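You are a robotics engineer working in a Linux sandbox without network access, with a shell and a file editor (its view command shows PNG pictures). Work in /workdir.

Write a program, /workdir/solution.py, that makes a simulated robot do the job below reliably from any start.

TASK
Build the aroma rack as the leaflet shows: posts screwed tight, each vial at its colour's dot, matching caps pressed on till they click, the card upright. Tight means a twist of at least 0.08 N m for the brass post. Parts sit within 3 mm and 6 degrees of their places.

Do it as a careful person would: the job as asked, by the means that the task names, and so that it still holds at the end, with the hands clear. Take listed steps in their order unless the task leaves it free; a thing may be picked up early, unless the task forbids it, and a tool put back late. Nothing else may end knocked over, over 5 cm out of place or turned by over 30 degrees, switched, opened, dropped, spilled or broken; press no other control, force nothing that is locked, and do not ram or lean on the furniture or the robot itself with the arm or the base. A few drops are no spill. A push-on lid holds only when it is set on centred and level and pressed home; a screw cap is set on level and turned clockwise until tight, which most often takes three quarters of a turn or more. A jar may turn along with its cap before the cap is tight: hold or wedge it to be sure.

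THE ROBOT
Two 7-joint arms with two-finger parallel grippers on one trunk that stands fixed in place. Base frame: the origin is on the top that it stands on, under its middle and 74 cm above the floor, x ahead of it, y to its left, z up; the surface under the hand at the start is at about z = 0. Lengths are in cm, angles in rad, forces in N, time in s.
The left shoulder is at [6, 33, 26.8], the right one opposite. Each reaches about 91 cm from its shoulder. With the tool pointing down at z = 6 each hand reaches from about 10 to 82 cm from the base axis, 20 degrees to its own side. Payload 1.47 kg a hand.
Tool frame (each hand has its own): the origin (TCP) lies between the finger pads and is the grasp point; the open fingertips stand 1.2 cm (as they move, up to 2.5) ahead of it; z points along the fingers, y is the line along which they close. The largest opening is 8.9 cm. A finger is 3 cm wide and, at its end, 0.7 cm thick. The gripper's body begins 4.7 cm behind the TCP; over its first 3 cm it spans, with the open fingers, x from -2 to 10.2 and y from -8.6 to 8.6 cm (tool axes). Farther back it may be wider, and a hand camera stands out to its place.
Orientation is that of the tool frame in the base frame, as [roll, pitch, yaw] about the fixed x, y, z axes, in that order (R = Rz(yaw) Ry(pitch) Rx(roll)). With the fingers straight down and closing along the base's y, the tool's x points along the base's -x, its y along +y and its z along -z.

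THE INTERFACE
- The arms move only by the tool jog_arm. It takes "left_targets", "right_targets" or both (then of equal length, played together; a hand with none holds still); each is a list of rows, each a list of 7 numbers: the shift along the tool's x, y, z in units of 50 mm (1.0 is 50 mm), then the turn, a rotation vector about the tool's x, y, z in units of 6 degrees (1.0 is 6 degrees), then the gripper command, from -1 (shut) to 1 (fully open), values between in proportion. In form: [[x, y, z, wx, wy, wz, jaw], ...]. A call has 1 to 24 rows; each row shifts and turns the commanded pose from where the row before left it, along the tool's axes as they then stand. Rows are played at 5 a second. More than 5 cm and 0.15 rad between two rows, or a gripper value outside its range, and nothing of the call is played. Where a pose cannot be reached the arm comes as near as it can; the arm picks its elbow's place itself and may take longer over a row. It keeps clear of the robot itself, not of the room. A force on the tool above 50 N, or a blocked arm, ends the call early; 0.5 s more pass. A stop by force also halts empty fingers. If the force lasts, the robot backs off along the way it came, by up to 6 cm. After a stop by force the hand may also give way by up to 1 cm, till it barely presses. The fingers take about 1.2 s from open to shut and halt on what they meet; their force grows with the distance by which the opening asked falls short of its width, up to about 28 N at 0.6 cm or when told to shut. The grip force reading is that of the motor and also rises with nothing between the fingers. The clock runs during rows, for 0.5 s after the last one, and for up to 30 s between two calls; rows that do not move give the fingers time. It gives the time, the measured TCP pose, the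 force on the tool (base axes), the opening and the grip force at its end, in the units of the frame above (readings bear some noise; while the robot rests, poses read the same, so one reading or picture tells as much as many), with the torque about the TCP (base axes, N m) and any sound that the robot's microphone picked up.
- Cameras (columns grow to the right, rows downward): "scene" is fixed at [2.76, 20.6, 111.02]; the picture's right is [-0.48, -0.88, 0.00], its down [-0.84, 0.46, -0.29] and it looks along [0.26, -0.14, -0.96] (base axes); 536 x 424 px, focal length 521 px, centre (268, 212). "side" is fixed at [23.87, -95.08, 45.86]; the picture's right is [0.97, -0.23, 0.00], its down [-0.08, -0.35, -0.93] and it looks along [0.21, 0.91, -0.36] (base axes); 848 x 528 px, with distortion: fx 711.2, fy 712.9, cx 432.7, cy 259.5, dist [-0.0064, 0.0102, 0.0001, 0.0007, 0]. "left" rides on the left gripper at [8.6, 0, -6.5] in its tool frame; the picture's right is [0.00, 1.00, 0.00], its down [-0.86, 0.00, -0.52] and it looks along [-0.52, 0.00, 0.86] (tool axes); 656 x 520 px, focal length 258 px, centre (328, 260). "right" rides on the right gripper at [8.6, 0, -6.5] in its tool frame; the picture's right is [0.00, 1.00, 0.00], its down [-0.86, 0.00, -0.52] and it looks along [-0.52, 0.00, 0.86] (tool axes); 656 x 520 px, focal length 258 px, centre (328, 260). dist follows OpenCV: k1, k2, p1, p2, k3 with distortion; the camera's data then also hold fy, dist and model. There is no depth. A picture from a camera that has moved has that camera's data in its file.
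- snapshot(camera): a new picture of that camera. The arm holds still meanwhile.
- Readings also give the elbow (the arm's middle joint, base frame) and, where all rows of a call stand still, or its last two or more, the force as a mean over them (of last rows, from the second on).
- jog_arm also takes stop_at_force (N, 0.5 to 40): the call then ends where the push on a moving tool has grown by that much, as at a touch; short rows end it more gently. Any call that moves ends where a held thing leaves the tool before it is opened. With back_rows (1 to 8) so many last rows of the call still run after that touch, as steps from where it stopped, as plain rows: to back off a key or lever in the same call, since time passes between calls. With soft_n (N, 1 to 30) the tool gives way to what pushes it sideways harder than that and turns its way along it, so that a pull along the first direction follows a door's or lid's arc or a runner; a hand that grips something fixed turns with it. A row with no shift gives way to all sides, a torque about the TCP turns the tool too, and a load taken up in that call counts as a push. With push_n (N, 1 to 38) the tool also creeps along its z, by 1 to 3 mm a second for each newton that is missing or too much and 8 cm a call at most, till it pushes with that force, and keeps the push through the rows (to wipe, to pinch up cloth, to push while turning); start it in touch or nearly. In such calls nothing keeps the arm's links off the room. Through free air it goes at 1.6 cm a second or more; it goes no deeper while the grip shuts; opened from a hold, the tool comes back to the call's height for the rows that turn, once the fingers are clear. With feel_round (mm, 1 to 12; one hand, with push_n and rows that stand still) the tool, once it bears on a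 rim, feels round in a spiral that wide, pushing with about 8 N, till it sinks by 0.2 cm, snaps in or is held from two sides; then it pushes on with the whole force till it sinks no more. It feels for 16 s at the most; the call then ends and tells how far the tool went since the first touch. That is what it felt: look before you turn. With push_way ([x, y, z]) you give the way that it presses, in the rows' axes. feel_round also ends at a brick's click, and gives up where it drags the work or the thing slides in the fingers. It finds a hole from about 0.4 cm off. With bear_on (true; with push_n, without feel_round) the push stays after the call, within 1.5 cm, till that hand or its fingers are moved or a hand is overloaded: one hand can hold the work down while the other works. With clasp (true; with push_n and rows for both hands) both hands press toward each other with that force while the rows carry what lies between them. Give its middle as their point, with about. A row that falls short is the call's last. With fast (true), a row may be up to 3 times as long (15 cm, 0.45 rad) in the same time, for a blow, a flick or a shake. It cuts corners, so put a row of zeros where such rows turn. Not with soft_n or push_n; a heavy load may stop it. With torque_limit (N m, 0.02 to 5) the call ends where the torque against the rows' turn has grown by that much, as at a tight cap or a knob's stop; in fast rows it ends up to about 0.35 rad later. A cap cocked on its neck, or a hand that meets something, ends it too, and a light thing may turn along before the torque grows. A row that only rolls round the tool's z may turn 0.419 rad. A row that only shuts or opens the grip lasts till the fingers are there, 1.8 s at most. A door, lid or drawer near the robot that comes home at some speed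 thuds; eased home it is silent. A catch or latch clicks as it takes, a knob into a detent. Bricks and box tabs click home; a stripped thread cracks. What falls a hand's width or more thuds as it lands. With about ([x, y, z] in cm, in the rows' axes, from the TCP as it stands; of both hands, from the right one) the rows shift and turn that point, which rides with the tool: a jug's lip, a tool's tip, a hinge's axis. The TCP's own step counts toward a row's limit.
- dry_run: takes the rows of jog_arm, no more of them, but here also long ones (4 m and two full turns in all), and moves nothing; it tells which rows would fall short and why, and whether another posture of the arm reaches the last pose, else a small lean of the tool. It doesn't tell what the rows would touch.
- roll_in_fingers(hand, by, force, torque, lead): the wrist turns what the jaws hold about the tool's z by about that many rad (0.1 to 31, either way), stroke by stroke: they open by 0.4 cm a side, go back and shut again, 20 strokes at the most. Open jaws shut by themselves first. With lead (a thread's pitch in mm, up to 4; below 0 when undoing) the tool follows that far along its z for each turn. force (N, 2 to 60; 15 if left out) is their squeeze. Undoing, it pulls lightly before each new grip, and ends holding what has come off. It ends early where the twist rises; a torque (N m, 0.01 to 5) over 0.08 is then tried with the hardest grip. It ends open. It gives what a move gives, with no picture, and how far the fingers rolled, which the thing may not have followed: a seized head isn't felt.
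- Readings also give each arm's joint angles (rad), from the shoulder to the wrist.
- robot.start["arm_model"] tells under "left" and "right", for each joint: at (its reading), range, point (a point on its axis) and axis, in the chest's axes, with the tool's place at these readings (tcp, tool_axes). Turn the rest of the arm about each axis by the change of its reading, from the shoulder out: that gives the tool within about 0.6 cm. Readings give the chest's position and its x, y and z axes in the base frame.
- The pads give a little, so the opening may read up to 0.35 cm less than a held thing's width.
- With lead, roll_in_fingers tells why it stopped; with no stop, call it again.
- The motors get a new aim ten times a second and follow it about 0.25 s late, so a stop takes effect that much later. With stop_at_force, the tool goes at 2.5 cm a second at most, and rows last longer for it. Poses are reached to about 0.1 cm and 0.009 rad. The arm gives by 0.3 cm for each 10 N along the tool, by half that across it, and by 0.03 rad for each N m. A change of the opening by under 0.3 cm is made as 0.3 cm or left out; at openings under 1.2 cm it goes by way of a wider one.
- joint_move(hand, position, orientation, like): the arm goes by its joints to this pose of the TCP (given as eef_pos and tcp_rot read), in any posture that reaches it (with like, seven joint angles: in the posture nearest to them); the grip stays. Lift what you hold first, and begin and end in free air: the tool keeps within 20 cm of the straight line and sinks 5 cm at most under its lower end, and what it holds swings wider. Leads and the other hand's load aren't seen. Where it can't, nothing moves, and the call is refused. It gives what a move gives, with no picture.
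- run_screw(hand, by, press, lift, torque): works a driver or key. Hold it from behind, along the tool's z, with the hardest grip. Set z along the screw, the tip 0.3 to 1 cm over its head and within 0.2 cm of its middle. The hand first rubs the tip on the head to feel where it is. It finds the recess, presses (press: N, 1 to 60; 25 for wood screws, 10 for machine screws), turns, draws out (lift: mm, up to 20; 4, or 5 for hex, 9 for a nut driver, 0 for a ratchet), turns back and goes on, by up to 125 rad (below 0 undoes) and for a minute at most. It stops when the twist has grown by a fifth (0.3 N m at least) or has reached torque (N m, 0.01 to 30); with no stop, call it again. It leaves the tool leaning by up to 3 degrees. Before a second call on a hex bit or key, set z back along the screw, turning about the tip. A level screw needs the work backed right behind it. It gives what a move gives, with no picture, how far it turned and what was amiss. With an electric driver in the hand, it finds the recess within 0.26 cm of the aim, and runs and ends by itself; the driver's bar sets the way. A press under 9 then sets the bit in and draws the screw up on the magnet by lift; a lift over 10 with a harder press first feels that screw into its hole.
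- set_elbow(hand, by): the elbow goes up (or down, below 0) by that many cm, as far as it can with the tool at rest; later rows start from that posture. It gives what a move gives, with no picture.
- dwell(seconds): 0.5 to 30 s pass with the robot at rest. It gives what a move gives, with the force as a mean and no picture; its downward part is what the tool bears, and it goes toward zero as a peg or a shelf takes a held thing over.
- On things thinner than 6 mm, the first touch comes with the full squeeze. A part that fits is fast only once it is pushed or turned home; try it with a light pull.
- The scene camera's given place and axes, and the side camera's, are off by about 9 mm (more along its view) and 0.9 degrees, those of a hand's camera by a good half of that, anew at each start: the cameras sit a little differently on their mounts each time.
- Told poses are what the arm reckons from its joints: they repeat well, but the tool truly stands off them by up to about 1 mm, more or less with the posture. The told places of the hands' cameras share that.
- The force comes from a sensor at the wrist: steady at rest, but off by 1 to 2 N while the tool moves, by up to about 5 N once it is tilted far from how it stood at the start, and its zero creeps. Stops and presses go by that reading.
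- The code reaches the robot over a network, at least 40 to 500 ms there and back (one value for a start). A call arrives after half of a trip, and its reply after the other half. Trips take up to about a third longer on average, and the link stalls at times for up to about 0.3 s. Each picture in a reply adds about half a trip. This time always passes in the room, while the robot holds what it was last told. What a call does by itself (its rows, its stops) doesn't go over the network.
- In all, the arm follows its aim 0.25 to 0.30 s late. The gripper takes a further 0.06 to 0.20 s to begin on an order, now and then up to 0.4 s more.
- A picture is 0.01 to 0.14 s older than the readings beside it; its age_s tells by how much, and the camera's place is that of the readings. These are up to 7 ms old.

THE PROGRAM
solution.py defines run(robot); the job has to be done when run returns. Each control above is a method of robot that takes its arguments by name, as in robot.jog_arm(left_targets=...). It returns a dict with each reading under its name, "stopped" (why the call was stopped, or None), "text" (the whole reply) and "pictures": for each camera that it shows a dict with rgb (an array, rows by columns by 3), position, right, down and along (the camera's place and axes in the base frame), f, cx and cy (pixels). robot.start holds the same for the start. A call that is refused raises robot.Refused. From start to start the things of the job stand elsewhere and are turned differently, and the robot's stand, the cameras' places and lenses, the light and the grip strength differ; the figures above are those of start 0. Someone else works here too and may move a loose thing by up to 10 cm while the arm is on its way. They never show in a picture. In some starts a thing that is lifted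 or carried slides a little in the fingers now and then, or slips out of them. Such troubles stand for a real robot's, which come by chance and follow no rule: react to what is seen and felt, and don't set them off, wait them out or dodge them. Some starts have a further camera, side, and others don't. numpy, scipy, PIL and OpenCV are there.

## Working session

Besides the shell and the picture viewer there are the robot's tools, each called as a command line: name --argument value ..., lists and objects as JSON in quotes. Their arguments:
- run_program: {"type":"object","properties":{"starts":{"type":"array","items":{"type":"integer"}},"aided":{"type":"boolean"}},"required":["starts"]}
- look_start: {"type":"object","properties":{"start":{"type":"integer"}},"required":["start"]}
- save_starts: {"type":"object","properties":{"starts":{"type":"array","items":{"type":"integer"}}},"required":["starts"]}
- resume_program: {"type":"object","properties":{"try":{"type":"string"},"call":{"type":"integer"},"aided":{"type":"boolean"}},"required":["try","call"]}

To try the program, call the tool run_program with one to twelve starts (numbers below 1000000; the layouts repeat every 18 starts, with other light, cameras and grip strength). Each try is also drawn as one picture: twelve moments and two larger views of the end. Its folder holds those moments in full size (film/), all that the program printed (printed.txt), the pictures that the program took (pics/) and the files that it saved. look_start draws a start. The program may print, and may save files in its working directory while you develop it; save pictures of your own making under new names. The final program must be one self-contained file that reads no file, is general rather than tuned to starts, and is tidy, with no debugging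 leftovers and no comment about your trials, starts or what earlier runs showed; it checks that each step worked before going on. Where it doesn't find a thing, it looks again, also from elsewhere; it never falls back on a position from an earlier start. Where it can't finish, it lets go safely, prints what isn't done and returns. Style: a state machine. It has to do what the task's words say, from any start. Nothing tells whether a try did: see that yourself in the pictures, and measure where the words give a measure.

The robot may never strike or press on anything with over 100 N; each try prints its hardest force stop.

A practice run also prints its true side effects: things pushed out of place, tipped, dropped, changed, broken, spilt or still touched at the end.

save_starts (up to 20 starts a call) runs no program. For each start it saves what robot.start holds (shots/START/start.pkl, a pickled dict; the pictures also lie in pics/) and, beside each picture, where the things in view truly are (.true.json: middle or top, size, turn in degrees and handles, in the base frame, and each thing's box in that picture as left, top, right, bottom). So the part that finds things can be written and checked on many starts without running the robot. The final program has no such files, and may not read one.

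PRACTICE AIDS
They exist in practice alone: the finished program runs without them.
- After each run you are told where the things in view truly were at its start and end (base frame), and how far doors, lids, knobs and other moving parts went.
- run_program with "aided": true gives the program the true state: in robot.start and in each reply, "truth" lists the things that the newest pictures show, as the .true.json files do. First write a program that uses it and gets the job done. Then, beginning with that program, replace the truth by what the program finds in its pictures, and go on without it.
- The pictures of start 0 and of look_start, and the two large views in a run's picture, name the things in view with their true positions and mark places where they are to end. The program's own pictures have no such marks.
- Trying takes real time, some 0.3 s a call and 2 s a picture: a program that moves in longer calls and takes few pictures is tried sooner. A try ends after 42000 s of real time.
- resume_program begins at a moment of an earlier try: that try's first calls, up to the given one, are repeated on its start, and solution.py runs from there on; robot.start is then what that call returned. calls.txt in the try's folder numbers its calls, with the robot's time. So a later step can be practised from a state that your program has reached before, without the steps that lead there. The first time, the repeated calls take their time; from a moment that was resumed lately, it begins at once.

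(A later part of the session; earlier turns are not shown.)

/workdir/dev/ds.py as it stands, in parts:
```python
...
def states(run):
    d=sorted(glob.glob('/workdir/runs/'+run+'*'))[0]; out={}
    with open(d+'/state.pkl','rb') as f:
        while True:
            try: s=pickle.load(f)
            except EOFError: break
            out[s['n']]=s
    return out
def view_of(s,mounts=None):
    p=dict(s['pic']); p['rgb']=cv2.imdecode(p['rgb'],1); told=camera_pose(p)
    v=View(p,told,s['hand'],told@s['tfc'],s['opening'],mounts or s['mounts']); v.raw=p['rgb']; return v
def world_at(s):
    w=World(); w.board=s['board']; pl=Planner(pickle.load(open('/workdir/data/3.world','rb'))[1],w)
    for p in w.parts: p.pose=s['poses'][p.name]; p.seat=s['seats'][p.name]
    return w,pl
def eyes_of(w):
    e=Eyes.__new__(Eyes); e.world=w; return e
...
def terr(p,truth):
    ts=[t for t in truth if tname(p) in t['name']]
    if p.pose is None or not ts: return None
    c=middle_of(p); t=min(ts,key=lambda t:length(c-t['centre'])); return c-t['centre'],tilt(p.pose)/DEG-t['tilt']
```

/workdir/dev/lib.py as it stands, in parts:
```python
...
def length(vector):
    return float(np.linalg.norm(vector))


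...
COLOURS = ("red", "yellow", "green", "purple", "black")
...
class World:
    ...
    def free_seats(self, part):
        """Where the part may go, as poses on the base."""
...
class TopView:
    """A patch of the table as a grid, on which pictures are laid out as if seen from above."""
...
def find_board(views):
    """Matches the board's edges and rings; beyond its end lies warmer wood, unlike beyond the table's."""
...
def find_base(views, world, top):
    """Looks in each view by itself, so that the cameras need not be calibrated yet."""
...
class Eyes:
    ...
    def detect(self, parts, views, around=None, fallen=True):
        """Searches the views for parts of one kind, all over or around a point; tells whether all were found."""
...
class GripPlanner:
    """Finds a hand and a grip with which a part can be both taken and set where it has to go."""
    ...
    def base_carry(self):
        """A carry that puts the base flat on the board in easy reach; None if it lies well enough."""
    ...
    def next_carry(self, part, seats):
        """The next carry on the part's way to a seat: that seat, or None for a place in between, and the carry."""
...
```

```bash
cd /workdir && cat src/g_find.py
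```

```text
# ---------------------------------------------------------------------------------------------
# Finding the parts in pictures
# ---------------------------------------------------------------------------------------------

TABLE_LOW, TABLE_HIGH = np.array([-14.0, -68.0]), np.array([76.0, 70.0])
PIN_CONTRAST, HOLLOW_SHADE, FILLING = 12.0, 0.16, np.linspace(1.2, 4.0, 6)
# Steps along, up and about a fallen part from which it is fitted again.
RESTARTS = np.array([(x, 0, z, 0, lean, 0) for x, z, lean in (
    (0, 0, 0), (0.6, 0, 0), (-0.6, 0, 0), (0, 0.6, 0), (0, -0.6, 0), (0, 0, 0.25), (0, 0, -0.25))], float)
MOUNT_DOUBT = np.array([0.3, 0.3, 0.8, 0.01, 0.01, 0.01])
# Radius, lower and upper end of the coloured stretch of the round parts.
PAINTED = {"post": (POST_RADIUS, 0, POST_SHOULDER), "vial": (VIAL_RADIUS, *BAND), "cap": (CAP_RADIUS, 0, CAP_RIM)}


class TopView:
    """A patch of the table as a grid, on which pictures are laid out as if seen from above."""

    def __init__(self, low=TABLE_LOW, high=TABLE_HIGH, step=0.15):
        self.low, self.step = np.maximum(low, TABLE_LOW), step
        axes = [np.arange(a, max(b, a + 1), step) for a, b in zip(self.low, np.minimum(high, TABLE_HIGH))]
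        self.points = np.stack(np.meshgrid(*axes, [0.0], indexing="ij"), -1)[:, :, 0].astype(np.float32)

    def lay(self, view, image, height):
        """The image on the grid at that height, and how much each cell of it is worth."""
        points = self.points + np.multiply.outer(height, EZ)
        pixels = view.project(points)
        steepness = unit(view.frame[:3, 3] - points)[..., 2]
        worth = view.read(view.clear, pixels / 8) * np.clip(5 * (steepness - 0.5), 0, 1)
        return view.read(image, pixels), (worth * ((pixels > 4) & (pixels < view.size - 5)).all(-1)).astype(np.float32)

    def edge_field(self, views, height):
        """The edges that the views agree on at that height, as doubled angles of their normals."""
        field, total = 0.0, 0.0
        for view in views:
            lab, worth = self.lay(view, view.lab, height)
            dx, dy = (cv2.Sobel(lab, -1, *order, scale=1 / 8) for order in ((0, 1), (1, 0)))
            xx, yy, xy = ((a * b).sum(-1) for a, b in ((dx, dx), (dy, dy), (dx, dy)))
            field = field + np.dstack([xx - yy, 2 * xy]) * (worth / (xx + yy + 1.5 ** 2))[..., None]
            total = total + worth
        return field / np.maximum(total, min(len(views), 1.5))[..., None]

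    def match(self, field, outline, yaw=0.0):
        """For each cell, how well the edges follow a flat outline that is centred on it."""
        cells = np.round((outline.points @ turn(EZ * yaw).T)[:, :2] / self.step).astype(int)
        angles = 2 * (np.arctan2(outline.tangents[:, 1], outline.tangents[:, 0]) + yaw)
        half = np.abs(cells).max(0)
        result = 0.0
        for channel, weights in enumerate((np.cos(angles), np.sin(angles))):
            kernel = np.zeros(2 * half + 1, np.float32)
            np.add.at(kernel, tuple((cells + half).T), -weights / len(cells))
            result = result + cv2.filter2D(field[..., channel], -1, kernel, borderType=cv2.BORDER_CONSTANT)
        return result

    def rings(self, field, radius):
        return self.match(field, Outline([], 0.1).circles(radius, [0], 0, 0))

    def peaks(self, scores, count, apart=1.2, least=0.0):
        size = 2 * round(apart / self.step) + 1
        tops = (scores >= cv2.dilate(scores, np.ones((size, size), np.uint8))) & (scores > least)
        return self.points[tops][np.argsort(-scores[tops])[:count]].astype(float)

    def read(self, scores, points):
        cells = ((points[..., :2] - self.low) / self.step)[..., ::-1].astype(np.float32)
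        return cv2.remap(scores, cells, None, cv2.INTER_LINEAR)

    def rows(self, combs, count, yaws):
        """Poses at which rows of five circles, given as (ring scores, sideways offset), fit best."""
        middles = self.peaks(combs[0][0], 60)
        if not len(middles):
            return []
        along = np.array([level(yaw) for yaw in yaws])
        scores = np.mean([np.sqrt(np.maximum(self.read(cv2.dilate(rings, None), middles[:, None] + x * along
                                                       + y * np.cross(EZ, along)), 0))
                          for rings, y in combs for x in HOLES], 0)
        return [(scores[index].max(), flat_pose(*middles[index], yaws[scores[index].argmax()]))
                for index in np.argsort(-scores.max(1))[:count]]

    def colour_map(self, views, colour, height):
        """How much the views agree on seeing the colour at that height over each cell."""
        layers = [self.lay(view, view.likeness(colour), height) for view in views]
        return sum(layer * worth for layer, worth in layers) / np.maximum(sum(w for _, w in layers), 0.7)


def patch_around(point, reach):
    return TopView(point[:2] - reach, point[:2] + reach)


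def middle_of(part, frame=None):
    frame = part.pose if frame is None else frame
    return apply(frame, EZ * HEIGHTS[part.kind] / 2)


def is_fallen(part):
    return part.kind in PAINTED and abs(part.pose[2, 2]) < 0.97


def nearest_views(views, point, count, hiders=()):
    views = [view for view in views if view.shows(point[None], hiders, 12)[0]]
    return sorted(views, key=lambda view: length(view.frame[:3, 3] - point))[:count]


def doubt_of(shift, rise, lean, spin):
    return np.array([shift, shift, rise, lean, lean, spin])


def fit_lying(outline, frame, middle, views, reaches, hiders=(), rise=0.3, lean=0.15):
    """Fits a round part that lies on its side, or leans on a low edge."""
    pivot = flat_pose(*middle, heading(frame[:3, 2]))
    return fit(outline, frame, views, np.array([0.6, 0.6, rise, 1e-3, lean, 0.25]), reaches, pivot, hiders)


def colour_share(part, frame, views, hiders=(), colour=None):
    """How much of the part's coloured stretch has its colour, if the part were at that pose."""
    radius, low, high = PAINTED[part.kind]
    outward = np.array([level(angle) for angle in np.arange(16) * math.pi / 8])
    shares = np.array([0.2, 0.4, 0.6, 0.8])
    points = (radius * outward + np.multiply.outer(low + shares * (high - low), EZ)[:, None]).reshape(-1, 3)
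    normals = np.tile(outward, (4, 1))
    if part.kind != "vial":
        points = np.vstack([points, 0.7 * radius * outward + high * EZ, 0.7 * radius * outward])
        normals = np.vstack([normals, np.tile(EZ, (16, 1)), np.tile(-EZ, (16, 1))])
    points, normals, found = apply(frame, points), normals @ frame[:3, :3].T, []
    for view in views:
        shown = view.shows(points, hiders) & ((unit(view.frame[:3, 3] - points) * normals).sum(1) > 0.25)
        if shown.any():
            image = view.likeness(colour or part.colour or "brass")
            found += list(view.read(image, view.project(points[shown])[None])[0])
    return float(np.mean(found)) if len(found) >= 4 else None


def find_board(views):
    """Matches the board's edges and rings; beyond its end lies warmer wood, unlike beyond the table's."""
    top, outline = TopView(step=0.25), Outline([], 1.0).rectangle(BOARD, 0, 0, BOARD_TOP)
    field, warmth = top.edge_field(views, BOARD_TOP), cv2.blur(top.colour_map(views, "warm", BOARD_TOP), (9, 90))
    rings = cv2.dilate(top.rings(top.edge_field(views, BOARD_TOP + RING_HEIGHT), RING_RADIUS), None, iterations=2)
    beyond, within = (top.read(warmth, top.points - (BOARD[1] / 2 + step) * EY) for step in (2.5, -2.5))
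    likely = (np.abs(top.points[..., 0] - 33) < 14) & (np.abs(top.points[..., 1]) < 20)
    scores = {}
    for yaw in np.arange(-6, 6.1, 0.5) * DEG:
        ringed = sum(top.read(rings, top.points + turn(EZ * yaw) @ (x, y, 0)) for x, y in BOARD_RINGS)
        scores[yaw] = likely * (top.match(field, outline, yaw) + 0.2 * ringed + np.minimum(beyond - within, 0.04))
    yaw = max(scores, key=lambda angle: scores[angle].max())
    note("board", scores[yaw].max(), np.where(np.abs(top.points[..., 1] - top.points.reshape(-1, 3)[scores[yaw].argmax()][1]) > 3, scores[yaw], 0).max())
    frame = flat_pose(*top.points.reshape(-1, 3)[scores[yaw].argmax()], yaw)
    frame = fit(outline, frame, views, doubt_of(0.5, 1e-3, 1e-4, 0.01))
    return frame if support(outline, frame, views)[0] > 0.15 else None


def find_base(views, world, top):
    """Looks in each view by itself, so that the cameras need not be calibrated yet."""
    guesses, outline = [], OUTLINES["base" if world.rail.seat is None else "rack"]
    for view in views:
        field = top.edge_field([view], BASE[2] + 0.5)
        dots, yaws = top.rings(field, 0.8), np.arange(360) * DEG
        if world.rail.seat is None:
            rows = top.rows([(top.rings(field, HOLE_RADIUS), 0.0), (dots, DOT_Y - ROW_Y)], 2, yaws)
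        else:
            rows = [(score, frame @ flat_pose(x, 0, 0, yaw) @ pose((0, ROW_Y - DOT_Y, 0)))
                    for score, frame in top.rows([(dots, 0.0)], 1, yaws) for x in HOLES[1:4] for yaw in (0, math.pi)]
        guesses += [(score, frame, view) for score, frame in rows]
    found = []
    for _, frame, view in sorted(guesses, key=lambda guess: -guess[0])[:5 if world.rail.seat is None else 18]:
        frame = fit(outline, frame @ pose((-ROW_X, -ROW_Y, 0.5)), [view], doubt_of(1.0, 0.6, 0.06, 0.05))
        score, amount = support(outline, frame, [view])
        if score > 0.45 and amount > 0.4 and dot_colours(frame, [view]):
            found.append((score * min(amount, 0.8), frame))
    return max(found, key=lambda entry: entry[0])[1] if found else None


def dot_colours(base, views):
    """The colours of the dots, from the plain end of the base to its card slot; None if unclear."""
    ring = np.array([0.35 * level(angle) for angle in range(6)])
    points = apply(base, (ring + np.array([(ROW_X + x, DOT_Y, DOT_Z) for x in HOLES])[:, None]).reshape(-1, 3))
    table = np.zeros((5, 5))
    for view in views:
        shown = view.shows(points)
        for index, colour in enumerate(COLOURS):
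            values = view.read(view.likeness(colour), view.project(points)[None])[0] * shown
            table[:, index] += values.reshape(5, -1).mean(1)
    rows, columns = linear_sum_assignment(-table)
    return [COLOURS[index] for index in columns] if np.sort(table[rows, columns])[1] > 0.4 else None


def bedded(part, frame, world):
    """A flat part's pose, with the fit's small errors of height and tilt taken out."""
    under = apply(frame, COVERS[part.kind][:, :3]) - COVERS[part.kind][:, 3:] * EZ
    floors, floor = world.floor(under), float(world.floor(frame[:3, 3]))
    if floors.max() == floor and np.abs(under[:, 2] - floor).max() < 0.4:
        return pose((*frame[:2, 3], floor), align(frame[:3, 2], EZ) @ frame[:3, :3])
    return shifted(frame, max(0.0, (floors - under[:, 2]).max()) * EZ)


def find_rail(views, world, top):
    """Looks in all views together, then in each by itself, which also finds a rail that leans on something."""
    outline, hiders, found = OUTLINES["rail"], world.things([world.rail]), []
    pockets = apply(world.base.pose, [(ROW_X + x, ROW_Y, 0) for x in HOLES])
    free = np.all([np.linalg.norm((top.points - pocket)[..., :2], axis=-1) > 1.5 for pocket in pockets], 0)
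    starts = [(world.base.pose @ world.free_seats(world.rail)[0], views)]
    for group in [views] + [[view] for view in nearest_views(views, top.points.mean((0, 1)), 4)]:
        for floor in (BOARD_TOP, 0.4, 0.0, 2.0, BOARD_TOP + BASE[2]):
            rings = top.rings(top.edge_field(group, floor + RAIL[2]), HOLE_RADIUS) * free
            starts += [(shifted(frame, floor * EZ), group) for _, frame in top.rows([(rings, 0.0)], 2, np.arange(180) * DEG)]
        while starts:
            frame, seen_in = starts.pop()
            near = nearest_views(views, frame[:3, 3], 5) or views
            if seen_in is not views:
                frame = fit(outline, frame, seen_in, doubt_of(1.0, 1.0, 0.1, 0.05), WIDE[2:], hiders=hiders)
            frame = fit(outline, frame, near, doubt_of(1.0, 0.4, 0.05, 0.05), hiders=hiders)
            score, amount = support(outline, frame, near, hiders)
            found.append((score * min(1, amount / 0.6), frame))
        score, frame = max(found, key=lambda entry: entry[0])
        if score > 0.7:
            break
    return bedded(world.rail, frame, world) if score > 0.45 else None


def find_card(views, world, top):
    """Looks for the card where it stands in its stand."""
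    frame = world.board @ flat_pose(*BOARD_CARD_STAND, BOARD_TOP, -math.pi / 2)
    hiders, near = world.things([world.card]), nearest_views(views, apply(frame, 7 * EZ), 4)
    if not near:
        return None
    frame = fit(OUTLINES["card"], frame, near, doubt_of(0.3, 0.02, 0.03, 0.03), hiders=hiders)
    return frame if support(OUTLINES["card"], frame, near, hiders)[0] > 0.35 else None


def pin_evidence(frame, views, hiders):
    """Above zero if a thin pin stands out where the post's pose puts it, below if none does."""
    axis, found = apply(frame, np.outer(np.linspace(POST_SHOULDER + 0.3, PIN_TOP + 0.1, 6), EZ)), []
    for view in views:
        across = unit(np.cross(frame[:3, 2], view.frame[:3, 3] - axis[0]))
        points = axis[:, None] + np.outer((-0.6, -0.25, 0, 0.25, 0.6), across)
        shown = view.shows(points.reshape(-1, 3), [*hiders, SHAPES["post"][0].moved(frame)]).reshape(-1, 5).all(1)
        lab = view.read(view.lab, view.project(points))[shown]
        found += list(np.linalg.norm(lab[:, 1:4, None] - lab[:, None, ::4], axis=-1).min(2).mean(1) / PIN_CONTRAST - 1)
    return sum(found) / (len(found) + 4)


def filling_evidence(frame, views, hiders):
    """Above zero if the speckled filling is where the vial's pose puts it, below if it is not."""
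    points, found = apply(frame, np.outer(FILLING, EZ)), []
    for view in views:
        speckles = view.read(view.likeness("speckled"), view.project(points)[None])[0]
        found += list(2 * speckles[view.shows(points, hiders)] - 1)
    return sum(found) / (len(found) + 4)


def hollow_evidence(frame, views, hiders):
    """Above zero if the cap's dark hollow and its plain top are where the pose puts them, below if not."""
    outward, found = np.array([level(angle) for angle in np.arange(20) * math.pi / 10]), []
    for view in views:
        sight = view.frame[:3, 3] - apply(frame, EZ * CAP_HEIGHT / 2)
        facing = unit(sight) @ frame[:3, 2]
        end = EZ * (CAP_HEIGHT - 0.07 if facing > 0 else 0.07)
        points = apply(frame, outward[:, None] * [[CAP_BORE + 0.12], [CAP_BORE - 0.2]] + end)
        shown = view.shows(points.reshape(-1, 3), hiders).reshape(-1, 2).all(1)
        if shown.sum() > 10 and abs(facing) > 0.3 and length(sight) < 32:
            rim, inside = view.read(view.lab, view.project(points))[shown, :, 0].T + 8
            found.append(-facing * np.clip(np.median(np.log(rim / inside)) / HOLLOW_SHADE - 1, -0.6, 1.5))
    return sum(found) / (len(found) + 0.2)


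END_EVIDENCE = {"post": pin_evidence, "vial": filling_evidence, "cap": hollow_evidence}


def end_for_end(part, frame):
    """The round part's pose with its ends swapped about the middle of its coloured stretch."""
    return frame @ pose(EZ * (CAP_HEIGHT if part.kind == "cap" else sum(PAINTED[part.kind][1:])), turn(EY * math.pi))


def merit(part, frame, views, hiders, outline=None, by_colour=False):
    """How well the views bear out that the part is at that pose, from 0 to 1.

    Glare or shade may hide a colour, so clear edges count without it, unless parts are told apart by colour.
    """
    score, amount = support(outline or OUTLINES[part.kind], frame, views, hiders)
    if part.kind in PAINTED:
        share = colour_share(part, frame, views, hiders)
        score *= min(1, max(0.7 if share is None else share / 0.4, 0 if by_colour else (score - 0.4) / 0.25))
    if part.kind == "cap":
        score *= np.clip(0.9 + 0.1 * frame[2, 2] + 2 * hollow_evidence(frame, views, hiders), 0.1, 1)
    return score * min(1, amount / 0.3)


def colour_spots(part, views, world, top, heights):
    """The places, each at one of the heights over the floor, where the views agree best on the part's colour."""
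    floor, layers = world.floor(top.points), []
    for height in heights:
        scores = top.colour_map(views, part.colour or "brass", floor + height)
        if part.colour == "black":
            scores = scores - cv2.GaussianBlur(scores, (0, 0), 2.5 / top.step)
        layers.append(cv2.GaussianBlur(scores, (0, 0), 0.7 / top.step) - 0.02 * (height - heights[0]))
    spots = top.peaks(np.max(layers, 0), 30, 1.0, 0.15)
    if not len(spots):
        return spots
    best = np.argmax([top.read(layer, spots[None])[0] for layer in layers], 0)
    return free_spots(spots, world, [part], np.array(heights)[best])


def free_spots(spots, world, parts, height):
    """The spots, raised to that height over the floor, that nothing else is known to take up."""
    spots = spots * (1, 1, 0) + np.multiply.outer(world.floor(spots) + height, EZ)
    solids = [solid for part in world.parts if part not in parts for solid in part.solids()]
    return spots[np.min([solid.distance(spots) for solid in solids + world.room() + world.frame], 0) > 0.3]


def find_standing(parts, views, world, top):
    """Poses at which round parts of one kind may stand; a cap may do so on its head."""
    kind, hiders = parts[0].kind, world.things(parts)
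    radius, low, high = PAINTED[kind]
    rings = top.rings(top.edge_field(views, world.floor(top.points) + high), radius)
    spots = list(free_spots(top.peaks(rings, 40, 1.0, 0.15), world, parts, high)[:3 + len(parts)])
    spots += [spot for part in parts for spot in colour_spots(part, views, world, top, [(low + high) / 2])[:3]]
    if kind == "vial":
        spots = list(free_spots(apply(world.board, [(*cup, 0) for cup in BOARD_CUPS]), world, parts, high)) + spots
    starts = [flat_pose(*spot[:2], float(world.floor(spot))) for spot in spots]
    frames = []
    for start in starts + [world.base.pose @ seat for part in parts for seat in world.free_seats(part)]:
        near = nearest_views(views, apply(start, high * EZ), 4)
        if near and all(length(frame[:3, 3] - start[:3, 3]) > 0.6 for frame in frames):
            frames.append(fit(OUTLINES[kind], start, near, doubt_of(0.6, 0.02, 0.01, 1e-3), NEAR, hiders=hiders))
    return frames + [end_for_end(parts[0], frame) for frame in frames if kind == "cap"]


def fallen_guesses(part, spot, views, world):
    """Poses about the spot, lying or leaning, that put the part's colours where the views show them."""
    radius, low, high = PAINTED[part.kind]
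    middle, colour = (low + high) / 2, part.colour or "brass"
    inside = [(x - middle, y) for x in np.linspace(low + 0.2, high - 0.2, 5) for y in (0.2 - radius, radius - 0.2)]
    around = [(x, 1.75 * y) for x, y in inside] + [(low - middle - 0.7, y) for y in (-0.5, 0, 0.5)]
    probes = [(colour, 1.0, inside + [(high - middle + x, 0) for x in (0.4, 0.9) if part.kind == "post"]), (colour, -0.6, around)]
    if part.kind == "vial":
        probes.append(("speckled", 0.6, [(x - middle, y) for x in FILLING for y in (-0.5, 0.5)]))
    axes = np.array([level(yaw * DEG) * math.cos(lean * DEG) + EZ * math.sin(lean * DEG)
                     for lean in (0, 15, -15, 30, -30, 48, -48) for yaw in range(0, 360, 12)])
    centres = spot + np.mgrid[-1.2:1.3:0.3, -1.2:1.3:0.3, -0.5:0.6:0.5].reshape(3, -1).T
    ends = centres[:, None, None] + np.array([[-middle], [high - middle]]) * axes[:, None]
    hover = (ends[..., 2] - world.floor(ends)).min(-1) - radius * np.hypot(axes[:, 0], axes[:, 1])
    scores = np.minimum(hover + 0.45, 0) - 0.03 * np.abs(hover) - 0.08 * np.abs(axes[:, 2])
    for view in views:
        across = unit(np.cross(axes, view.frame[:3, 3] - spot))
        for name, weight, places in probes:
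            offsets = view.project(spot + np.array(places) @ np.stack([axes, across], 1)) - view.project(spot)
            values = view.read(view.likeness(name), view.project(centres)[:, None] + offsets.reshape(-1, 2))
            scores += weight / len(views) * values.reshape(*scores.shape, -1).mean(-1)
    best, chosen, alike = scores.max(0), [], 0.82 if part.kind == "cap" else 0.95
    for index in np.argsort(-best):
        if best[index] > best.max() - 0.15 and all(abs(axes[index] @ axes[other]) < alike for other in chosen):
            chosen.append(index)
    return [axis_pose(centres[scores[:, index].argmax()] - middle * axes[index], axes[index]) for index in chosen[:12]]


def rested(part, frame, world):
    """The pose in which a round part that lies about there comes to rest on table, board and base."""
    stations = np.linspace(0, HEIGHTS[part.kind], 29)
    radii = np.max([np.where(stations <= 2 * solid.half[2] + 0.15, solid.half[0], 0) for solid in SHAPES[part.kind]], 0)
    stations -= HEIGHTS[part.kind] / 2
    middle, along = middle_of(part, frame), level(heading(frame[:3, 2]))
    leans = np.arange(-36, 36.1, 0.5) * DEG
    floors = world.floor(middle + np.outer(stations, along))
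    heights = (floors + np.outer(1 / np.cos(leans), radii) - np.outer(np.sin(leans), stations)).max(1)
    best = np.argmin(heights + np.sin(leans) * (radii ** 2 @ stations) / (radii ** 2).sum())
    axis = along * math.cos(leans[best]) + EZ * math.sin(leans[best])
    return axis_pose(np.array([*middle[:2], heights[best]]) + stations[0] * axis, axis)


def best_fallen(part, starts, views, world, hiders):
    """Fits a fallen part from several guesses, at rest on the floor and free, and keeps the pose that explains most."""
    outline, centre = OUTLINES["open cap" if part.kind == "cap" else part.kind], EZ * sum(PAINTED[part.kind][1:]) / 2

    def fits(frame):
        options = [(rested(part, frame, world), 0.04)] + [(frame, 0.3)] * (len(views) > 1)
        return [fit_lying(outline, start, apply(start, centre), views, NEAR, hiders, rise, rise / 2) for start, rise in options]

    def evidence(frame):
        score, amount = support(outline, frame, views, hiders)
        hover = middle_of(part, frame)[2] - middle_of(part, rested(part, frame, world))[2]
        return ((score - 0.3) * amount / len(views) + 0.18 * END_EVIDENCE[part.kind](frame, views, hiders)
                - 0.06 * min(abs(hover), 1) + 0.4 * min(hover + 0.1, 0))

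    frame = max([found for start in starts for found in fits(start)], key=evidence)
    if support(outline, frame, views, hiders)[0] > 0.3:
        pivot = flat_pose(*apply(frame, centre), heading(frame[:3, 2]))
        starts = [pivot @ twist(step) @ inverse(pivot) @ frame for step in RESTARTS]
        frame = max([frame] + [found for start in starts for found in fits(start)], key=evidence)
    other = max(fits(end_for_end(part, frame)), key=evidence)
    return other if evidence(other) > evidence(frame) + 0.02 else frame


def find_fallen(parts, views, world, top):
    """Poses at which round parts of one kind and colour may lie or lean."""
    part, hiders, frames = parts[0], world.things(parts), []
    for spot in colour_spots(part, views, world, top, PAINTED[part.kind][0] + np.arange(4.0))[:4 + 2 * len(parts)]:
        near = nearest_views(views, spot, 4)
        if near:
            frames.append(best_fallen(part, fallen_guesses(part, spot, near, world), near, world, hiders))
    return frames


def allot(parts, frames, views, world):
    """Gives each part the pose that suits it best, if any does; no two parts share a place."""
    hiders = world.things(parts)
    options = [(merit(part, frame, nearest_views(views, middle_of(part, frame), 4, hiders), hiders, by_colour=True),
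                part, frame) for part in parts for frame in frames]
    found = {}
    for score, part, frame in sorted(options, key=lambda option: -option[0]):
        apart = all(length(middle_of(part, frame) - middle_of(other, found[other][1])) > 1.4 for other in found)
        if score > 0.1 and part not in found and apart:
            found[part] = score, frame
    return found
```

```bash
cd /workdir && cat src/h_eyes.py; cat runs/028_start380/printed.txt | head; dmesg 2>/dev/null | tail -5; ls -la --time-style=full-iso runs/028_start3*/log.txt runs/028_start3*/calls.txt | awk '{print $7,$9}'
```

```text
# ---------------------------------------------------------------------------------------------
# Looking
# ---------------------------------------------------------------------------------------------

CAMERA, SIGHT = np.array([8.6, 0, -6.5]), unit([-0.27, 0, 0.96])
# Where the right hand looks over its half of the table (x, y, yaw in degrees); the left mirrors it.
SURVEY = ((32, -36, 0), (28, -46, 90), (26, -18, -90), (24, -8, 0), (42, -12, 0), (30, -10, 100))
# Places on the right that the survey shows badly or not at all; those on the left mirror them.
NOOKS = ((2, -20), (4, -46), (-6, -32), (14, -52), (12, -24), (12, 0), (34, -52), (54, -20), (54, 0))
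# From which sides each camera looks at the base to be calibrated (yaw, pitch, roll in degrees).
CALIBRATION = ((-100, 22, 0), (-100, -22, 0), (0, 0, 25), (0, 0, -25), (100, 22, 0), (100, -22, 0))
SURE = 0.4


def camera_pose(picture):
    axes = np.array([picture["right"], picture["down"], picture["along"]], float).T
    return pose(picture["position"], Rotation.from_matrix(axes).as_matrix())


def aimed_at(point, rotation, distance):
    return pose(point - rotation @ (CAMERA + distance * SIGHT), rotation)


class Eyes:
    """Takes pictures with the hand cameras and keeps the world's poses true to them."""

    def __init__(self, body):
        self.body, self.planner, self.world = body, body.planner, body.planner.world
        self.mounts = {hand: np.eye(4) for hand in HANDS}
        self.tool_from_camera = {hand: inverse(camera_pose(body.reading["pictures"][hand])) @ body.tool(hand)
                                 for hand in HANDS}

    def snap(self, hand):
        picture = self.body.robot.snapshot(camera=hand)["pictures"][hand]
        told = camera_pose(picture)
        return View(picture, told, hand, told @ self.tool_from_camera[hand], self.body.opening(hand), self.mounts)

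    def visit(self, hands, tools, costs):
        """Takes a picture from the cheapest of the tool poses that a hand gets to; gives [view] or []."""
        body, tools, options = self.body, np.array(tools), []
        free = np.flatnonzero(np.min(self.planner.hand_gaps(tools, OPEN), 0) > 1.9)
        free = free[np.argsort(np.asarray(costs)[free], kind="stable")[:40]]
        for hand in hands if len(free) else ():
            postures, strain = self.planner.postures(hand, tools[free, None], OPEN)
            effort = 0.1 * np.abs(postures - body.posture(hand)).max(1) + 0.4 * body.is_parked(hand)
            options += [(cost, hand, tools[index], posture) for cost, index, posture
                        in zip(strain + effort + np.asarray(costs)[free], free, postures) if cost < np.inf]
        for _, hand, tool, posture in sorted(options, key=lambda option: option[0])[:2]:
            try:
                body.reach(hand, tool, posture, OPEN)
            except NoWay as trouble:
                note("visit", trouble)
                continue
            return [self.snap(hand)]
        note("no view", hands, tools[0, :3, 3])
        return []

    def survey(self, hand, lean=-15):
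        side, views = 1 if hand == "right" else -1, []
        for x, y, yaw in SURVEY:
            tools = [pose((x, (y + inward) * side, 24), tool_down(yaw * side * DEG, lean * DEG))
                     for inward in (0, 4, 8, 12)]
            views += self.visit([hand], tools, 0.1 * np.arange(4))
        return views

    def calibrate(self, views):
        """Finds how the cameras sit on the hands by looking at the base from many sides."""
        world, close = self.world, []
        target = apply(world.base.pose, (ROW_X, 0, BASE[2]))
        for hand in sorted(HANDS, key=self.body.is_parked):
            bearing = heading(target - self.planner.arms[hand].foot)
            for yaw, pitch, roll in CALIBRATION:
                tools = [aimed_at(target, tool_down(bearing + (yaw + swing) * DEG, pitch * share * DEG,
                                                    roll * share * DEG), distance)
                         for distance, share, swing in itertools.product((18, 22), (1, 0.6), (0, 20, -20))]
                close += self.visit([hand], tools, 0.1 * np.arange(len(tools)))
        frame = fit(OUTLINES["base"], world.base.pose, views + close, doubt_of(1, 0.6, 0.06, 0.05), WIDE,
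                    calibrate=MOUNT_DOUBT)
        score = merit(world.base, frame, close or views, [])
        note("calibrated", score, len(close), *[np.r_[m[:3, 3], turn_vector(m[:3, :3]) / DEG] for m in self.mounts.values()],
             part=world.base, frame=frame)
        if score < 0.6:
            self.mounts.update({hand: np.eye(4) for hand in HANDS})
            raise Trouble("the cameras could not be calibrated")
        world.set_base(frame)

    def look_at(self, point, earlier=(), without=(), axis=None, distances=(15, 19, 24)):
        """A close, unhindered view of the point, from another side than the earlier views and across the axis."""
        tools = np.array([aimed_at(point, tool_down(yaw * DEG, pitch * DEG), distance) for distance in distances
                          for yaw in range(0, 360, 30) for pitch in (-30, -15, 0, 15)])
        eyes = (tools @ (*CAMERA, 1))[:, :3]
        sights = unit(eyes - point)
        costs = 0.04 * np.linalg.norm(eyes - point, axis=1) + 2 * np.maximum(0, 0.85 - sights[:, 2])
        for view in earlier:
            costs += 3 * np.maximum(0, 0.7 - np.linalg.norm(sights - unit(view.frame[:3, 3] - point), axis=1))
        if axis is not None:
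            costs += 2 * np.abs(sights @ axis)
        around = point + np.vstack([np.zeros(3), 1.5 * np.eye(3)[:2], -1.5 * np.eye(3)[:2]])
        solids = [solid for solid in self.world.things(without) + self.world.frame + self.world.room()
                  if solid.distance(point) < 25]
        costs += [0.6 * np.any([solid.hides(around, eye) for solid in solids] or [[False]], 0).sum() for eye in eyes]
        return self.visit(HANDS, tools, costs)

    def study(self, part):
        """Looks closely at a part from two sides and fits it afresh; tells whether it is there."""
        views, fallen, axis = [], is_fallen(part), part.pose[:3, 2]
        if part.kind == "cap":
            axis = unit(np.cross(EZ, axis))
        for _ in range(2):
            views += self.look_at(middle_of(part), views, [part], axis if fallen else None)
        if fallen and views:
            part.pose = best_fallen(part, [part.pose], views, self.world, self.world.things([part]))
        self.review(views, [part])
        return bool(views) and (self.confirm(part, views) or self.detect([part], views, middle_of(part)))

    def appearance(self, part):
        """The part's outline and what may hide it; base and rail count as one once they are joined."""
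        world = self.world
        if part is world.base and world.rail.seat is not None:
            return OUTLINES["rack"], world.things([world.base, world.rail])
        return OUTLINES[part.kind], world.things([part])

    def refit(self, part, views):
        """Fits a resting part again from where it was: how well that holds, and its pose."""
        (outline, hiders), frame = self.appearance(part), part.pose
        if part.kind not in PAINTED:
            loose = tilt(frame) > 0.7 * DEG
            doubt = doubt_of(0.3, 0.05 if loose else 0.005, 0.01 if loose else 0.0005, 0.03)
            frame = fit(outline, frame, views, doubt, hiders=hiders)
        elif is_fallen(part):
            frame = fit_lying(outline, frame, middle_of(part), views, NEAR, hiders, 0.02, 0.01)
        else:
            frame = fit(outline, frame, views, doubt_of(0.4, 0.005, 0.003, 1e-3), hiders=hiders)
        return merit(part, frame, views, hiders, outline), frame

    def confirm(self, part, views, least=SURE):
        """Moves a resting part to where the views show it; tells whether it is about where it was."""
        score, frame = self.refit(part, views)
        note("confirm", part.name, score, frame[:3, 3] - part.pose[:3, 3], part=part, frame=frame)
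        if score > least:
            self.world.place(part, frame)
        return score > least

    def in_view(self, part, views):
        """How much of the part's outline the views should show."""
        outline, hiders = self.appearance(part)
        return max([len(outline.seen(part.pose, view, hiders)[0]) / len(outline.points) for view in views
                    if length(view.frame[:3, 3] - middle_of(part)) < 28 + 0.5 * SHAPES[part.kind][0].half[0]], default=0)

    def review(self, views, without):
        """Brings the board and the loose parts up to date that the views show well; notes those that are gone."""
        world = self.world
        if views:
            world.board = fit(OUTLINES["board"], world.board, views, doubt_of(0.03, 1e-3, 1e-4, 3e-4), CLOSE,
                              hiders=world.things())
        for part in world.parts:
            if part not in without and part.pose is not None and part.seat is None and self.in_view(part, views) > 0.45:
                score, frame = self.refit(part, views)
                if score > SURE:
                    world.place(part, frame)
                elif score < SURE / 2:
                    note("doubt", part.name, score, part=part, frame=part.pose)
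                    part.doubted = True

    def detect(self, parts, views, around=None, fallen=True):
        """Searches the views for parts of one kind, all over or around a point; tells whether all were found."""
        world, kind = self.world, parts[0].kind
        top = TopView() if around is None else patch_around(around, 16 + SHAPES[kind][0].half[0])
        for part in parts:
            if part.pose is not None:
                part.last = middle_of(part)
            world.place(part, None)
        if kind not in PAINTED:
            finder = {"base": find_base, "rail": find_rail, "card": find_card}[kind]
            world.place(parts[0], finder(views, world, top))
        else:
            frames = find_standing(parts, views, world, top)
            found = allot(parts, frames, views, world)
            for group in [parts] if kind == "post" else [[part] for part in parts]:
                if fallen and (kind == "post" or found.get(group[0], (0,))[0] < 0.55):
                    frames += find_fallen(group, views, world, top)
            for part, (score, frame) in (allot(parts, frames, views, world) if fallen else found).items():
                note("detect", part.name, score, frame[:3, 3], part=part, frame=frame) if score < 0.55 or len(parts) == 1 else None
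                world.place(part, frame if score > SURE else None)
        return all(part.pose is not None for part in parts)

    def seek(self, part):
        """Looks for a part: where it was last, then all over the table, then in every nook."""
        last, views = part.last if part.pose is None else middle_of(part), []
        if last is not None:
            last = np.array([*last[:2], 1.5])
            for distances in ((26, 30), (26, 30), (20, 26, 32)):
                views += self.look_at(last, views, [part], distances=distances)
                if len(views) > 1 and self.detect([part], views, last):
                    return
            for hand in sorted(HANDS, key=self.body.is_parked):
                views = self.survey(hand, -5)
                if views and self.detect([part], views):
                    return
        side = 1 if part.kind in ("cap", "card") else -1
        for x, y in [(x, y * mirror) for mirror in (side, -side) for x, y in NOOKS]:
            point = np.array([x, y, 1.0])
            views = self.look_at(point, distances=(22, 28, 34))
            views += self.look_at(point, views, distances=(22, 28, 34))
            if views and self.detect([part], views, point):
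                return
        raise Hopeless(f"the {part.name} is nowhere to be seen")
00:00:00.000000000 runs/028_start378/calls.txt
21:19:38.764052846 runs/028_start378/log.txt
00:00:00.000000000 runs/028_start379/calls.txt
21:23:35.188062818 runs/028_start379/log.txt
00:00:00.000000000 runs/028_start380/calls.txt
21:21:49.928058379 runs/028_start380/log.txt
00:00:00.000000000 runs/028_start381/calls.txt
21:41:27.865985139 runs/028_start381/log.txt
00:00:00.000000000 runs/028_start382/calls.txt
21:41:42.666485805 runs/028_start382/log.txt
00:00:00.000000000 runs/028_start385/calls.txt
21:44:49.348116560 runs/028_start385/log.txt
00:00:00.000000000 runs/028_start388/calls.txt
21:22:10.840059261 runs/028_start388/log.txt
00:00:00.000000000 runs/028_start390/calls.txt
21:21:47.916058294 runs/028_start390/log.txt
00:00:00.000000000 runs/028_start391/calls.txt
21:25:25.129877357 runs/028_start391/log.txt
00:00:00.000000000 runs/028_start392/calls.txt
21:49:35.704877458 runs/028_start392/log.txt
00:00:00.000000000 runs/028_start393/calls.txt
21:41:42.728804940 runs/028_start393/log.txt
00:00:00.000000000 runs/028_start394/calls.txt
21:42:35.873739382 runs/028_start394/log.txt
```

```bash
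cd /workdir && cat src/f_see.py; cat dev/t35.py; cat /sys/fs/cgroup/memory.max /sys/fs/cgroup/memory.events /sys/fs/cgroup/memory.peak 2>/dev/null
```

```text
# ---------------------------------------------------------------------------------------------
# Pictures, and fitting the parts' outlines to their edges
# ---------------------------------------------------------------------------------------------

CHANNEL_WEIGHTS = np.array([1.0, 1.5, 1.5], np.float32)
CLEAR_EDGE = 2.0
# Each colour's hue in degrees, and the chroma from which it stands out from wood and board.
HUES = {"red": (23, 9), "yellow": (93, 24), "green": (150, 3), "purple": (-50, 6)}
# How far, in cm, one round after the other of a fit looks for edges.
CLOSE = (0.15, 0.1, 0.06, 0.05, 0.05)
NEAR = (0.4, 0.3, 0.2) + CLOSE
WIDE = (1.2, 1.0, 0.8, 0.6, 0.5) + NEAR


def finger_solids(opening):
    """What the gripper hides of its own camera's picture, in the tool frame."""
    tip, pad = reach_of_tips(opening), opening / 2
    solids = [box((8.0, 30, 6), z=-10.5)]
    for side in (-1, 1):
        solids += [box((3.3, 0.95, 2.0), 0, side * (pad + 0.35), tip - 1.85),
                   box((3.5, 1.6, 4.0), 0, side * (pad + 0.65), tip - 5.3),
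                   box((4.2, 6.5, 5.0), 0, side * (pad + 2.6), tip - 8.9)]
    return solids


class View:
    """A hand camera's picture; mounts holds what is known of how each camera sits off its place."""

    def __init__(self, picture, told, hand, tool, opening, mounts):
        self.told, self.hand, self.tool, self.mounts = told, hand, tool, mounts
        self.focus = float(picture["f"])
        self.centre = np.array([picture["cx"], picture["cy"]], float) - 0.5
        self.rgb = cv2.GaussianBlur(np.asarray(picture["rgb"])[:, :, :3].astype(np.float32) / 255, (0, 0), 0.7)
        self.lab = cv2.cvtColor(self.rgb, cv2.COLOR_RGB2Lab) * CHANNEL_WEIGHTS
        self.size = np.array(self.rgb.shape[1::-1])
        self.fingers = [solid.moved(tool) for solid in finger_solids(opening)]
        pixels = np.mgrid[:self.size[0]:8, :self.size[1]:8].T
        rays = np.dstack([(pixels - self.centre) / self.focus, np.ones(pixels.shape[:2])])
        clear = self.shows(apply(self.frame, 40 * rays.reshape(-1, 3)), border=-1).reshape(pixels.shape[:2])
        self.clear = cv2.erode(clear.astype(np.float32), None)
        self.likeness = functools.cache(self.likeness)

    @property
    def frame(self):
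        return self.told @ self.mounts[self.hand]

    def likeness(self, colour):
        """How much each pixel looks like the colour, from 0 to 1."""
        light, a, b = cv2.split(self.lab / CHANNEL_WEIGHTS)
        warmth = np.log((self.rgb[..., 0] + self.rgb[..., 1] + 0.06) / (2 * self.rgb[..., 2] + 0.06))
        if colour == "warm":
            terms = [warmth + 0.3]
        elif colour == "brass":
            usual = np.median(warmth[::8, ::8][(self.clear > 0) & (b[::8, ::8] > np.percentile(b[::8, ::8], 30))])
            terms = [(warmth - usual - 0.12) / 0.3, (b - 1.3 * np.abs(a)) / 5]
        elif colour == "speckled":
            terms = [np.sqrt(np.abs(cv2.cornerMinEigenVal(light, 7))) / 2 - 0.25]
        elif colour == "black":
            terms = [(7 - b) / 4, (b + 14) / 4, (8 - np.abs(a)) / 4, (62 - light) / 15]
        else:
            hue, least = HUES[colour]
            cos, sin = math.cos(hue * DEG), math.sin(hue * DEG)
            terms = [(a * cos + b * sin - 1.5 * np.abs(b * cos - a * sin) - least) / 10]
        return np.clip(np.min(terms, 0), 0, 1)

    def project(self, points):
        local = apply(inverse(self.frame), points)
        return self.centre + self.focus * local[..., :2] / np.maximum(local[..., 2:], 0.1)

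    def shows(self, points, solids=(), border=4):
        pixels, eye = self.project(points), self.frame[:3, 3]
        shown = ((pixels > border) & (pixels < self.size - 1 - border)).all(-1)
        for solid in near_sight((*solids, *self.fingers), points[shown], eye) if shown.any() else ():
            shown[shown] = ~solid.hides(points[shown], eye)
        return shown

    @staticmethod
    def read(image, pixels):
        """The image's values at a two-dimensional array of pixels."""
        return cv2.remap(image, pixels.astype(np.float32), None, cv2.INTER_LINEAR, borderMode=cv2.BORDER_REPLICATE)

    def edges(self, points, tangents, reach):
        """Looks across each stretch of outline: its normal, and the offset and strength of the edge."""
        pixels = self.project(points)
        along = unit(self.project(points + 0.01 * tangents) - pixels)
        across = along[:, ::-1] * (1, -1)
        steps = np.arange(-math.ceil(reach) - 2, math.ceil(reach) + 2.1, 0.5)
        line = pixels[:, None] + steps[:, None] * across[:, None]
        profile = sum(self.read(self.lab, line + shift * along[:, None]) for shift in (-1.2, 0, 1.2)) / 3
        slope = np.linalg.norm(profile[:, 4:] - profile[:, :-4], axis=-1) / 2
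        before, middle, after = slope[:, :-2], slope[:, 1:-1], slope[:, 2:]
        offsets = steps[3:-3] + 0.25 * (after - before) / np.maximum(2 * middle - before - after, 1e-6)
        strength = middle ** 2 / (middle ** 2 + CLEAR_EDGE ** 2) * np.sqrt(middle / (slope.max(1)[:, None] + 1e-6))
        strength *= (middle >= before) & (middle > after)
        best = np.argmax(strength * np.exp(-(steps[3:-3] / reach) ** 2), 1)
        rows = np.arange(len(points))
        return across, np.clip(offsets[rows, best], -reach - 1, reach + 1), strength[rows, best]


class Outline:
    """The edges of a shape, as points with tangents; those of round sides depend on the eye."""

    def __init__(self, solids, spacing):
        self.solids, self.spacing = solids, spacing
        self.points, self.tangents, self.sides = np.zeros((0, 3)), np.zeros((0, 3)), []

    def add(self, points, tangents):
        self.points = np.vstack([self.points, points])
        self.tangents = np.vstack([self.tangents, np.broadcast_to(tangents, np.shape(points))])
        return self

    def spread(self, start, end):
        count = max(1, round(length(end - start) / self.spacing))
        return start + (np.arange(count)[:, None] + 0.5) / count * (end - start)

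    def line(self, start, end):
        start, end = np.array(start, float), np.array(end, float)
        return self.add(self.spread(start, end), unit(end - start))

    def rectangle(self, size, x, y, z):
        corners = np.array([(-1, -1, 0), (1, -1, 0), (1, 1, 0), (-1, 1, 0)]) * (size[0] / 2, size[1] / 2, 0)
        for start, end in zip(corners, np.roll(corners, 1, 0)):
            self.line(start + (x, y, z), end + (x, y, z))
        return self

    def uprights(self, size):
        for x, y in itertools.product((-size[0] / 2, size[0] / 2), (-size[1] / 2, size[1] / 2)):
            self.line((x, y, 0), (x, y, size[2]))
        return self.rectangle(size, 0, 0, 0)

    def circles(self, radius, xs, y, z):
        count = max(10, round(2 * math.pi * radius / min(self.spacing, 0.45)))
        outward = np.array([level(angle) for angle in np.arange(count) * 2 * math.pi / count])
        for x in xs:
            self.add(radius * outward + (x, y, z), np.cross(EZ, outward))
        return self

    def drum(self, radius, low, high, ends=(0, 1)):
        self.sides.append((radius, self.spread(low * EZ, high * EZ)))
        for end in ends:
            self.circles(radius, [0], 0, (low, high)[end])
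        return self

    def joined(self, other, shift):
        """This outline together with another, which is shifted."""
        both = Outline(self.solids + [solid.moved(pose(shift)) for solid in other.solids], self.spacing)
        return both.add(self.points, self.tangents).add(other.points + shift, other.tangents)

    def seen(self, frame, view, hiders=()):
        """The points and tangents, in the base frame, that the view shows of the shape."""
        points, tangents = [self.points], [self.tangents]
        eye = apply(inverse(frame), view.frame[:3, 3])
        for radius, axis in self.sides:
            if length(eye[:2]) > 1.5 * radius:
                for side in (-1, 1):
                    points.append(axis + radius * level(heading(eye) + side * math.acos(radius / length(eye[:2]))))
                    tangents.append(np.tile(EZ, (len(axis), 1)))
        points, tangents = apply(frame, np.vstack(points)), np.vstack(tangents) @ frame[:3, :3].T
        shown = view.shows(points, [*hiders, *(solid.moved(frame) for solid in self.solids)])
        return points[shown], tangents[shown]


def board_outline():
    outline = Outline([], 1.0).rectangle(BOARD, 0, 0, BOARD_TOP)
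    for x, y in BOARD_RINGS:
        outline.circles(RING_RADIUS, [x], y, BOARD_TOP + RING_HEIGHT)
    return outline


OUTLINES = {
    "board": board_outline(),
    "base": Outline(SHAPES["base"], 0.8).rectangle(BASE, 0, 0, BASE[2])
    .circles(HOLE_RADIUS, ROW_X + HOLES, ROW_Y, BASE[2]).circles(DOT_RIM_RADIUS, ROW_X + HOLES, DOT_Y, DOT_Z)
    .circles(DOT_RADIUS, ROW_X + HOLES, DOT_Y, DOT_Z).rectangle(HOLDER, SLOT_X, ROW_Y, BASE[2] + HOLDER[2]),
    "rail": Outline(SHAPES["rail"], 0.6).rectangle(RAIL, 0, 0, RAIL[2]).circles(HOLE_RADIUS, HOLES, 0, RAIL[2])
    .circles(PIN_HOLE_RADIUS, (-PIN_HOLE_X, PIN_HOLE_X), 0, RAIL[2]),
    "card": Outline(SHAPES["card"], 0.3).rectangle(CARD, 0, 0, CARD[2]).uprights(CARD),
    "post": Outline(SHAPES["post"], 0.2).drum(POST_RADIUS, 0, POST_SHOULDER)
    .drum(PIN_RADIUS, POST_SHOULDER, PIN_TOP, []).circles(0.2, [0], 0, POST_LENGTH),
    "vial": Outline(SHAPES["vial"], 0.2).drum(VIAL_RADIUS, *BAND).drum(STOPPER_RADIUS, *STOPPER),
    "cap": Outline(SHAPES["cap"], 0.2).drum(CAP_RADIUS, 0, CAP_RIM),
    "open cap": Outline(SHAPES["cap"], 0.2).drum(CAP_RADIUS, 0, CAP_RIM).circles(CAP_BORE, [0], 0, 0)}
OUTLINES["rack"] = OUTLINES["base"].joined(OUTLINES["rail"], (ROW_X, ROW_Y, BASE[2] + POST_SHOULDER))


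def fit(outline, frame, views, doubt, reaches=NEAR, pivot=None, hiders=(), calibrate=None):
    """Moves an outline onto the edges in the views; gives its pose.

    doubt says how far the pose may be off along and about the axes of the pivot.  With calibrate,
    the doubt of the cameras' mounts, these are corrected as well.
    """
    pivot = pose(frame[:3, 3]) if pivot is None else pivot
    mounts = views[0].mounts
    hands = sorted({view.hand for view in views}) if calibrate is not None else []
    prior = np.concatenate([doubt] + [calibrate] * len(hands)) ** -2.0
    total = np.concatenate([np.zeros(6)] + [[*mounts[h][:3, 3], *turn_vector(mounts[h][:3, :3])] for h in hands])
    in_pivot = inverse(pivot) @ frame
    for distance in reaches:
        normal, pull = np.diag(prior), -prior * total
        for view in views:
            points, tangents = outline.seen(frame, view, hiders)
            if len(points) < 4:
                continue
            camera = view.frame
            local = apply(inverse(camera), points)
            reach = float(np.clip(distance * view.focus / local[:, 2].mean(), 1.5, 20))
            across, offsets, strength = view.edges(points, tangents, reach)
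            slope = np.column_stack([across, -(across * local[:, :2]).sum(1) / local[:, 2]])
            slope *= view.focus / local[:, 2:]
            turned = slope @ camera[:3, :3].T @ pivot[:3, :3]
            rows = np.zeros((len(points), len(prior)))
            rows[:, :6] = np.hstack([turned, np.cross(apply(inverse(pivot), points) - total[:3], turned)])
            if hands:
                first = 6 + 6 * hands.index(view.hand)
                rows[:, first:first + 6] = -np.hstack([slope, np.cross(local, slope)])
            weights = strength / (1 + (2 * offsets / reach) ** 2) / (0.6 * reach) ** 2
            normal += rows.T @ (weights[:, None] * rows)
            pull += rows.T @ (weights * offsets)
        total = total + np.linalg.solve(normal, pull)
        frame = pivot @ twist(total[:6]) @ in_pivot
        for index, hand in enumerate(hands, 1):
            mounts[hand] = twist(total[6 * index:6 * index + 6])
    return frame


def support(outline, frame, views, hiders=()):
    """How well edges bear out the outline, from 0 to 1, and in how many whole views' worth."""
    found, count = 0.0, 0
    for view in views:
        points, tangents = outline.seen(frame, view, hiders)
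        if len(points) >= 4:
            _, offsets, strength = view.edges(points, tangents, 2.0)
            found += (strength * np.exp(-offsets ** 2 / 2)).sum()
            count += len(points)
    return found / max(count, 1), count / len(outline.points)
from ds import *
for s in map(int,sys.argv[1:]):
    allv,truth,w,start=loadcal(s); views=[v for v in allv if v.tag=='survey']; Planner(start,w)
    w.board=find_board(views); e=eyes_of(w); w.dots=list(COLOURS); out=[]; t0=time.time()
    for parts in ([w.rail],[w.card],w.vials,w.caps,w.posts):
        t1=time.time(); e.detect(parts,views,fallen=parts is w.posts)
        for p in parts:
            r=terr(p,truth)
            if r is None: out.append(p.name+' NONE')
            elif length(r[0])>0.4 or abs(r[1])>6: out.append(f'{p.name} {r[0]} {r[1]:.0f}')
    print(s,f'{time.time()-t0:.0f}s posts {time.time()-t1:.0f}s',out,flush=True)
```

```bash
cd /workdir/dev && cat > t42.py <<'E'
from ds import *
import resource
def rss(): return resource.getrusage(resource.RUSAGE_SELF).ru_maxrss//1024
print('import',rss())
S=states(sys.argv[1]); print('states',rss())
st=S[max(k for k in S if k<=25)]; w,pl=world_at(st)
for p in w.parts[1:]: p.pose=None
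views=[view_of(S[n],st['mounts']) for n in range(1,13)]; print('views',rss())
t0=time.time(); find_board(views); print('board',rss(),time.time()-t0)
t0=time.time(); find_base(views,w,TopView()); print('base',rss(),time.time()-t0)
e=eyes_of(w); w.dots=list(COLOURS)
for parts in ([w.rail],[w.card],w.vials,w.caps,w.posts):
    t0=time.time(); e.detect(parts,views,fallen=parts is w.posts); print(parts[0].kind,rss(),round(time.time()-t0,1),[terr(p,st['truth']) and np.round(length(terr(p,st['truth'])[0]),2) for p in parts])
gp=GripPlanner(pl); t0=time.time(); gp.base_carry(); print('plan',rss(),time.time()-t0)
for p in w.posts: t0=time.time(); gp.next_carry(p,w.free_seats(p)); print('plan',rss(),time.time()-t0)
E
python t42.py 028_start380; grep -n "\.rgb" ../src/*.py
```

```text
import 91
states 101
views 225
board 289 1.4901914596557617
base 330 1.564645767211914
rail 397 9.6 [np.float64(0.39)]
card 397 0.0 [np.float64(0.73)]
vial 465 5.4 [None, None, None, None, None]
cap 476 5.5 [None, np.float64(0.35), None, None, np.float64(0.51)]
post 494 11.0 [np.float64(0.65), None]
plan 494 0.07259297370910645
plan 494 0.5716085433959961
../src/f_see.py:35:        self.rgb = cv2.GaussianBlur(np.asarray(picture["rgb"])[:, :, :3].astype(np.float32) / 255, (0, 0), 0.7)
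../src/f_see.py:36:        self.lab = cv2.cvtColor(self.rgb, cv2.COLOR_RGB2Lab) * CHANNEL_WEIGHTS
../src/f_see.py:37:        self.size = np.array(self.rgb.shape[1::-1])
../src/f_see.py:52:        warmth = np.log((self.rgb[..., 0] + self.rgb[..., 1] + 0.06) / (2 * self.rgb[..., 2] + 0.06))Traceback (most recent call last):
  File "/workdir/dev/t42.py", line 15, in <module>
    for p in w.posts: t0=time.time(); gp.next_carry(p,w.free_seats(p)); print('plan',rss(),time.time()-t0)
                                      ~~~~~~~~~~~~~^^^^^^^^^^^^^^^^^^^
  File "/workdir/dev/lib.py", line 1889, in next_carry
    if part.pose[2, 2] > 0.7:
       ~~~~~~~~~^^^^^^
TypeError: 'NoneType' object is not subscriptable
```

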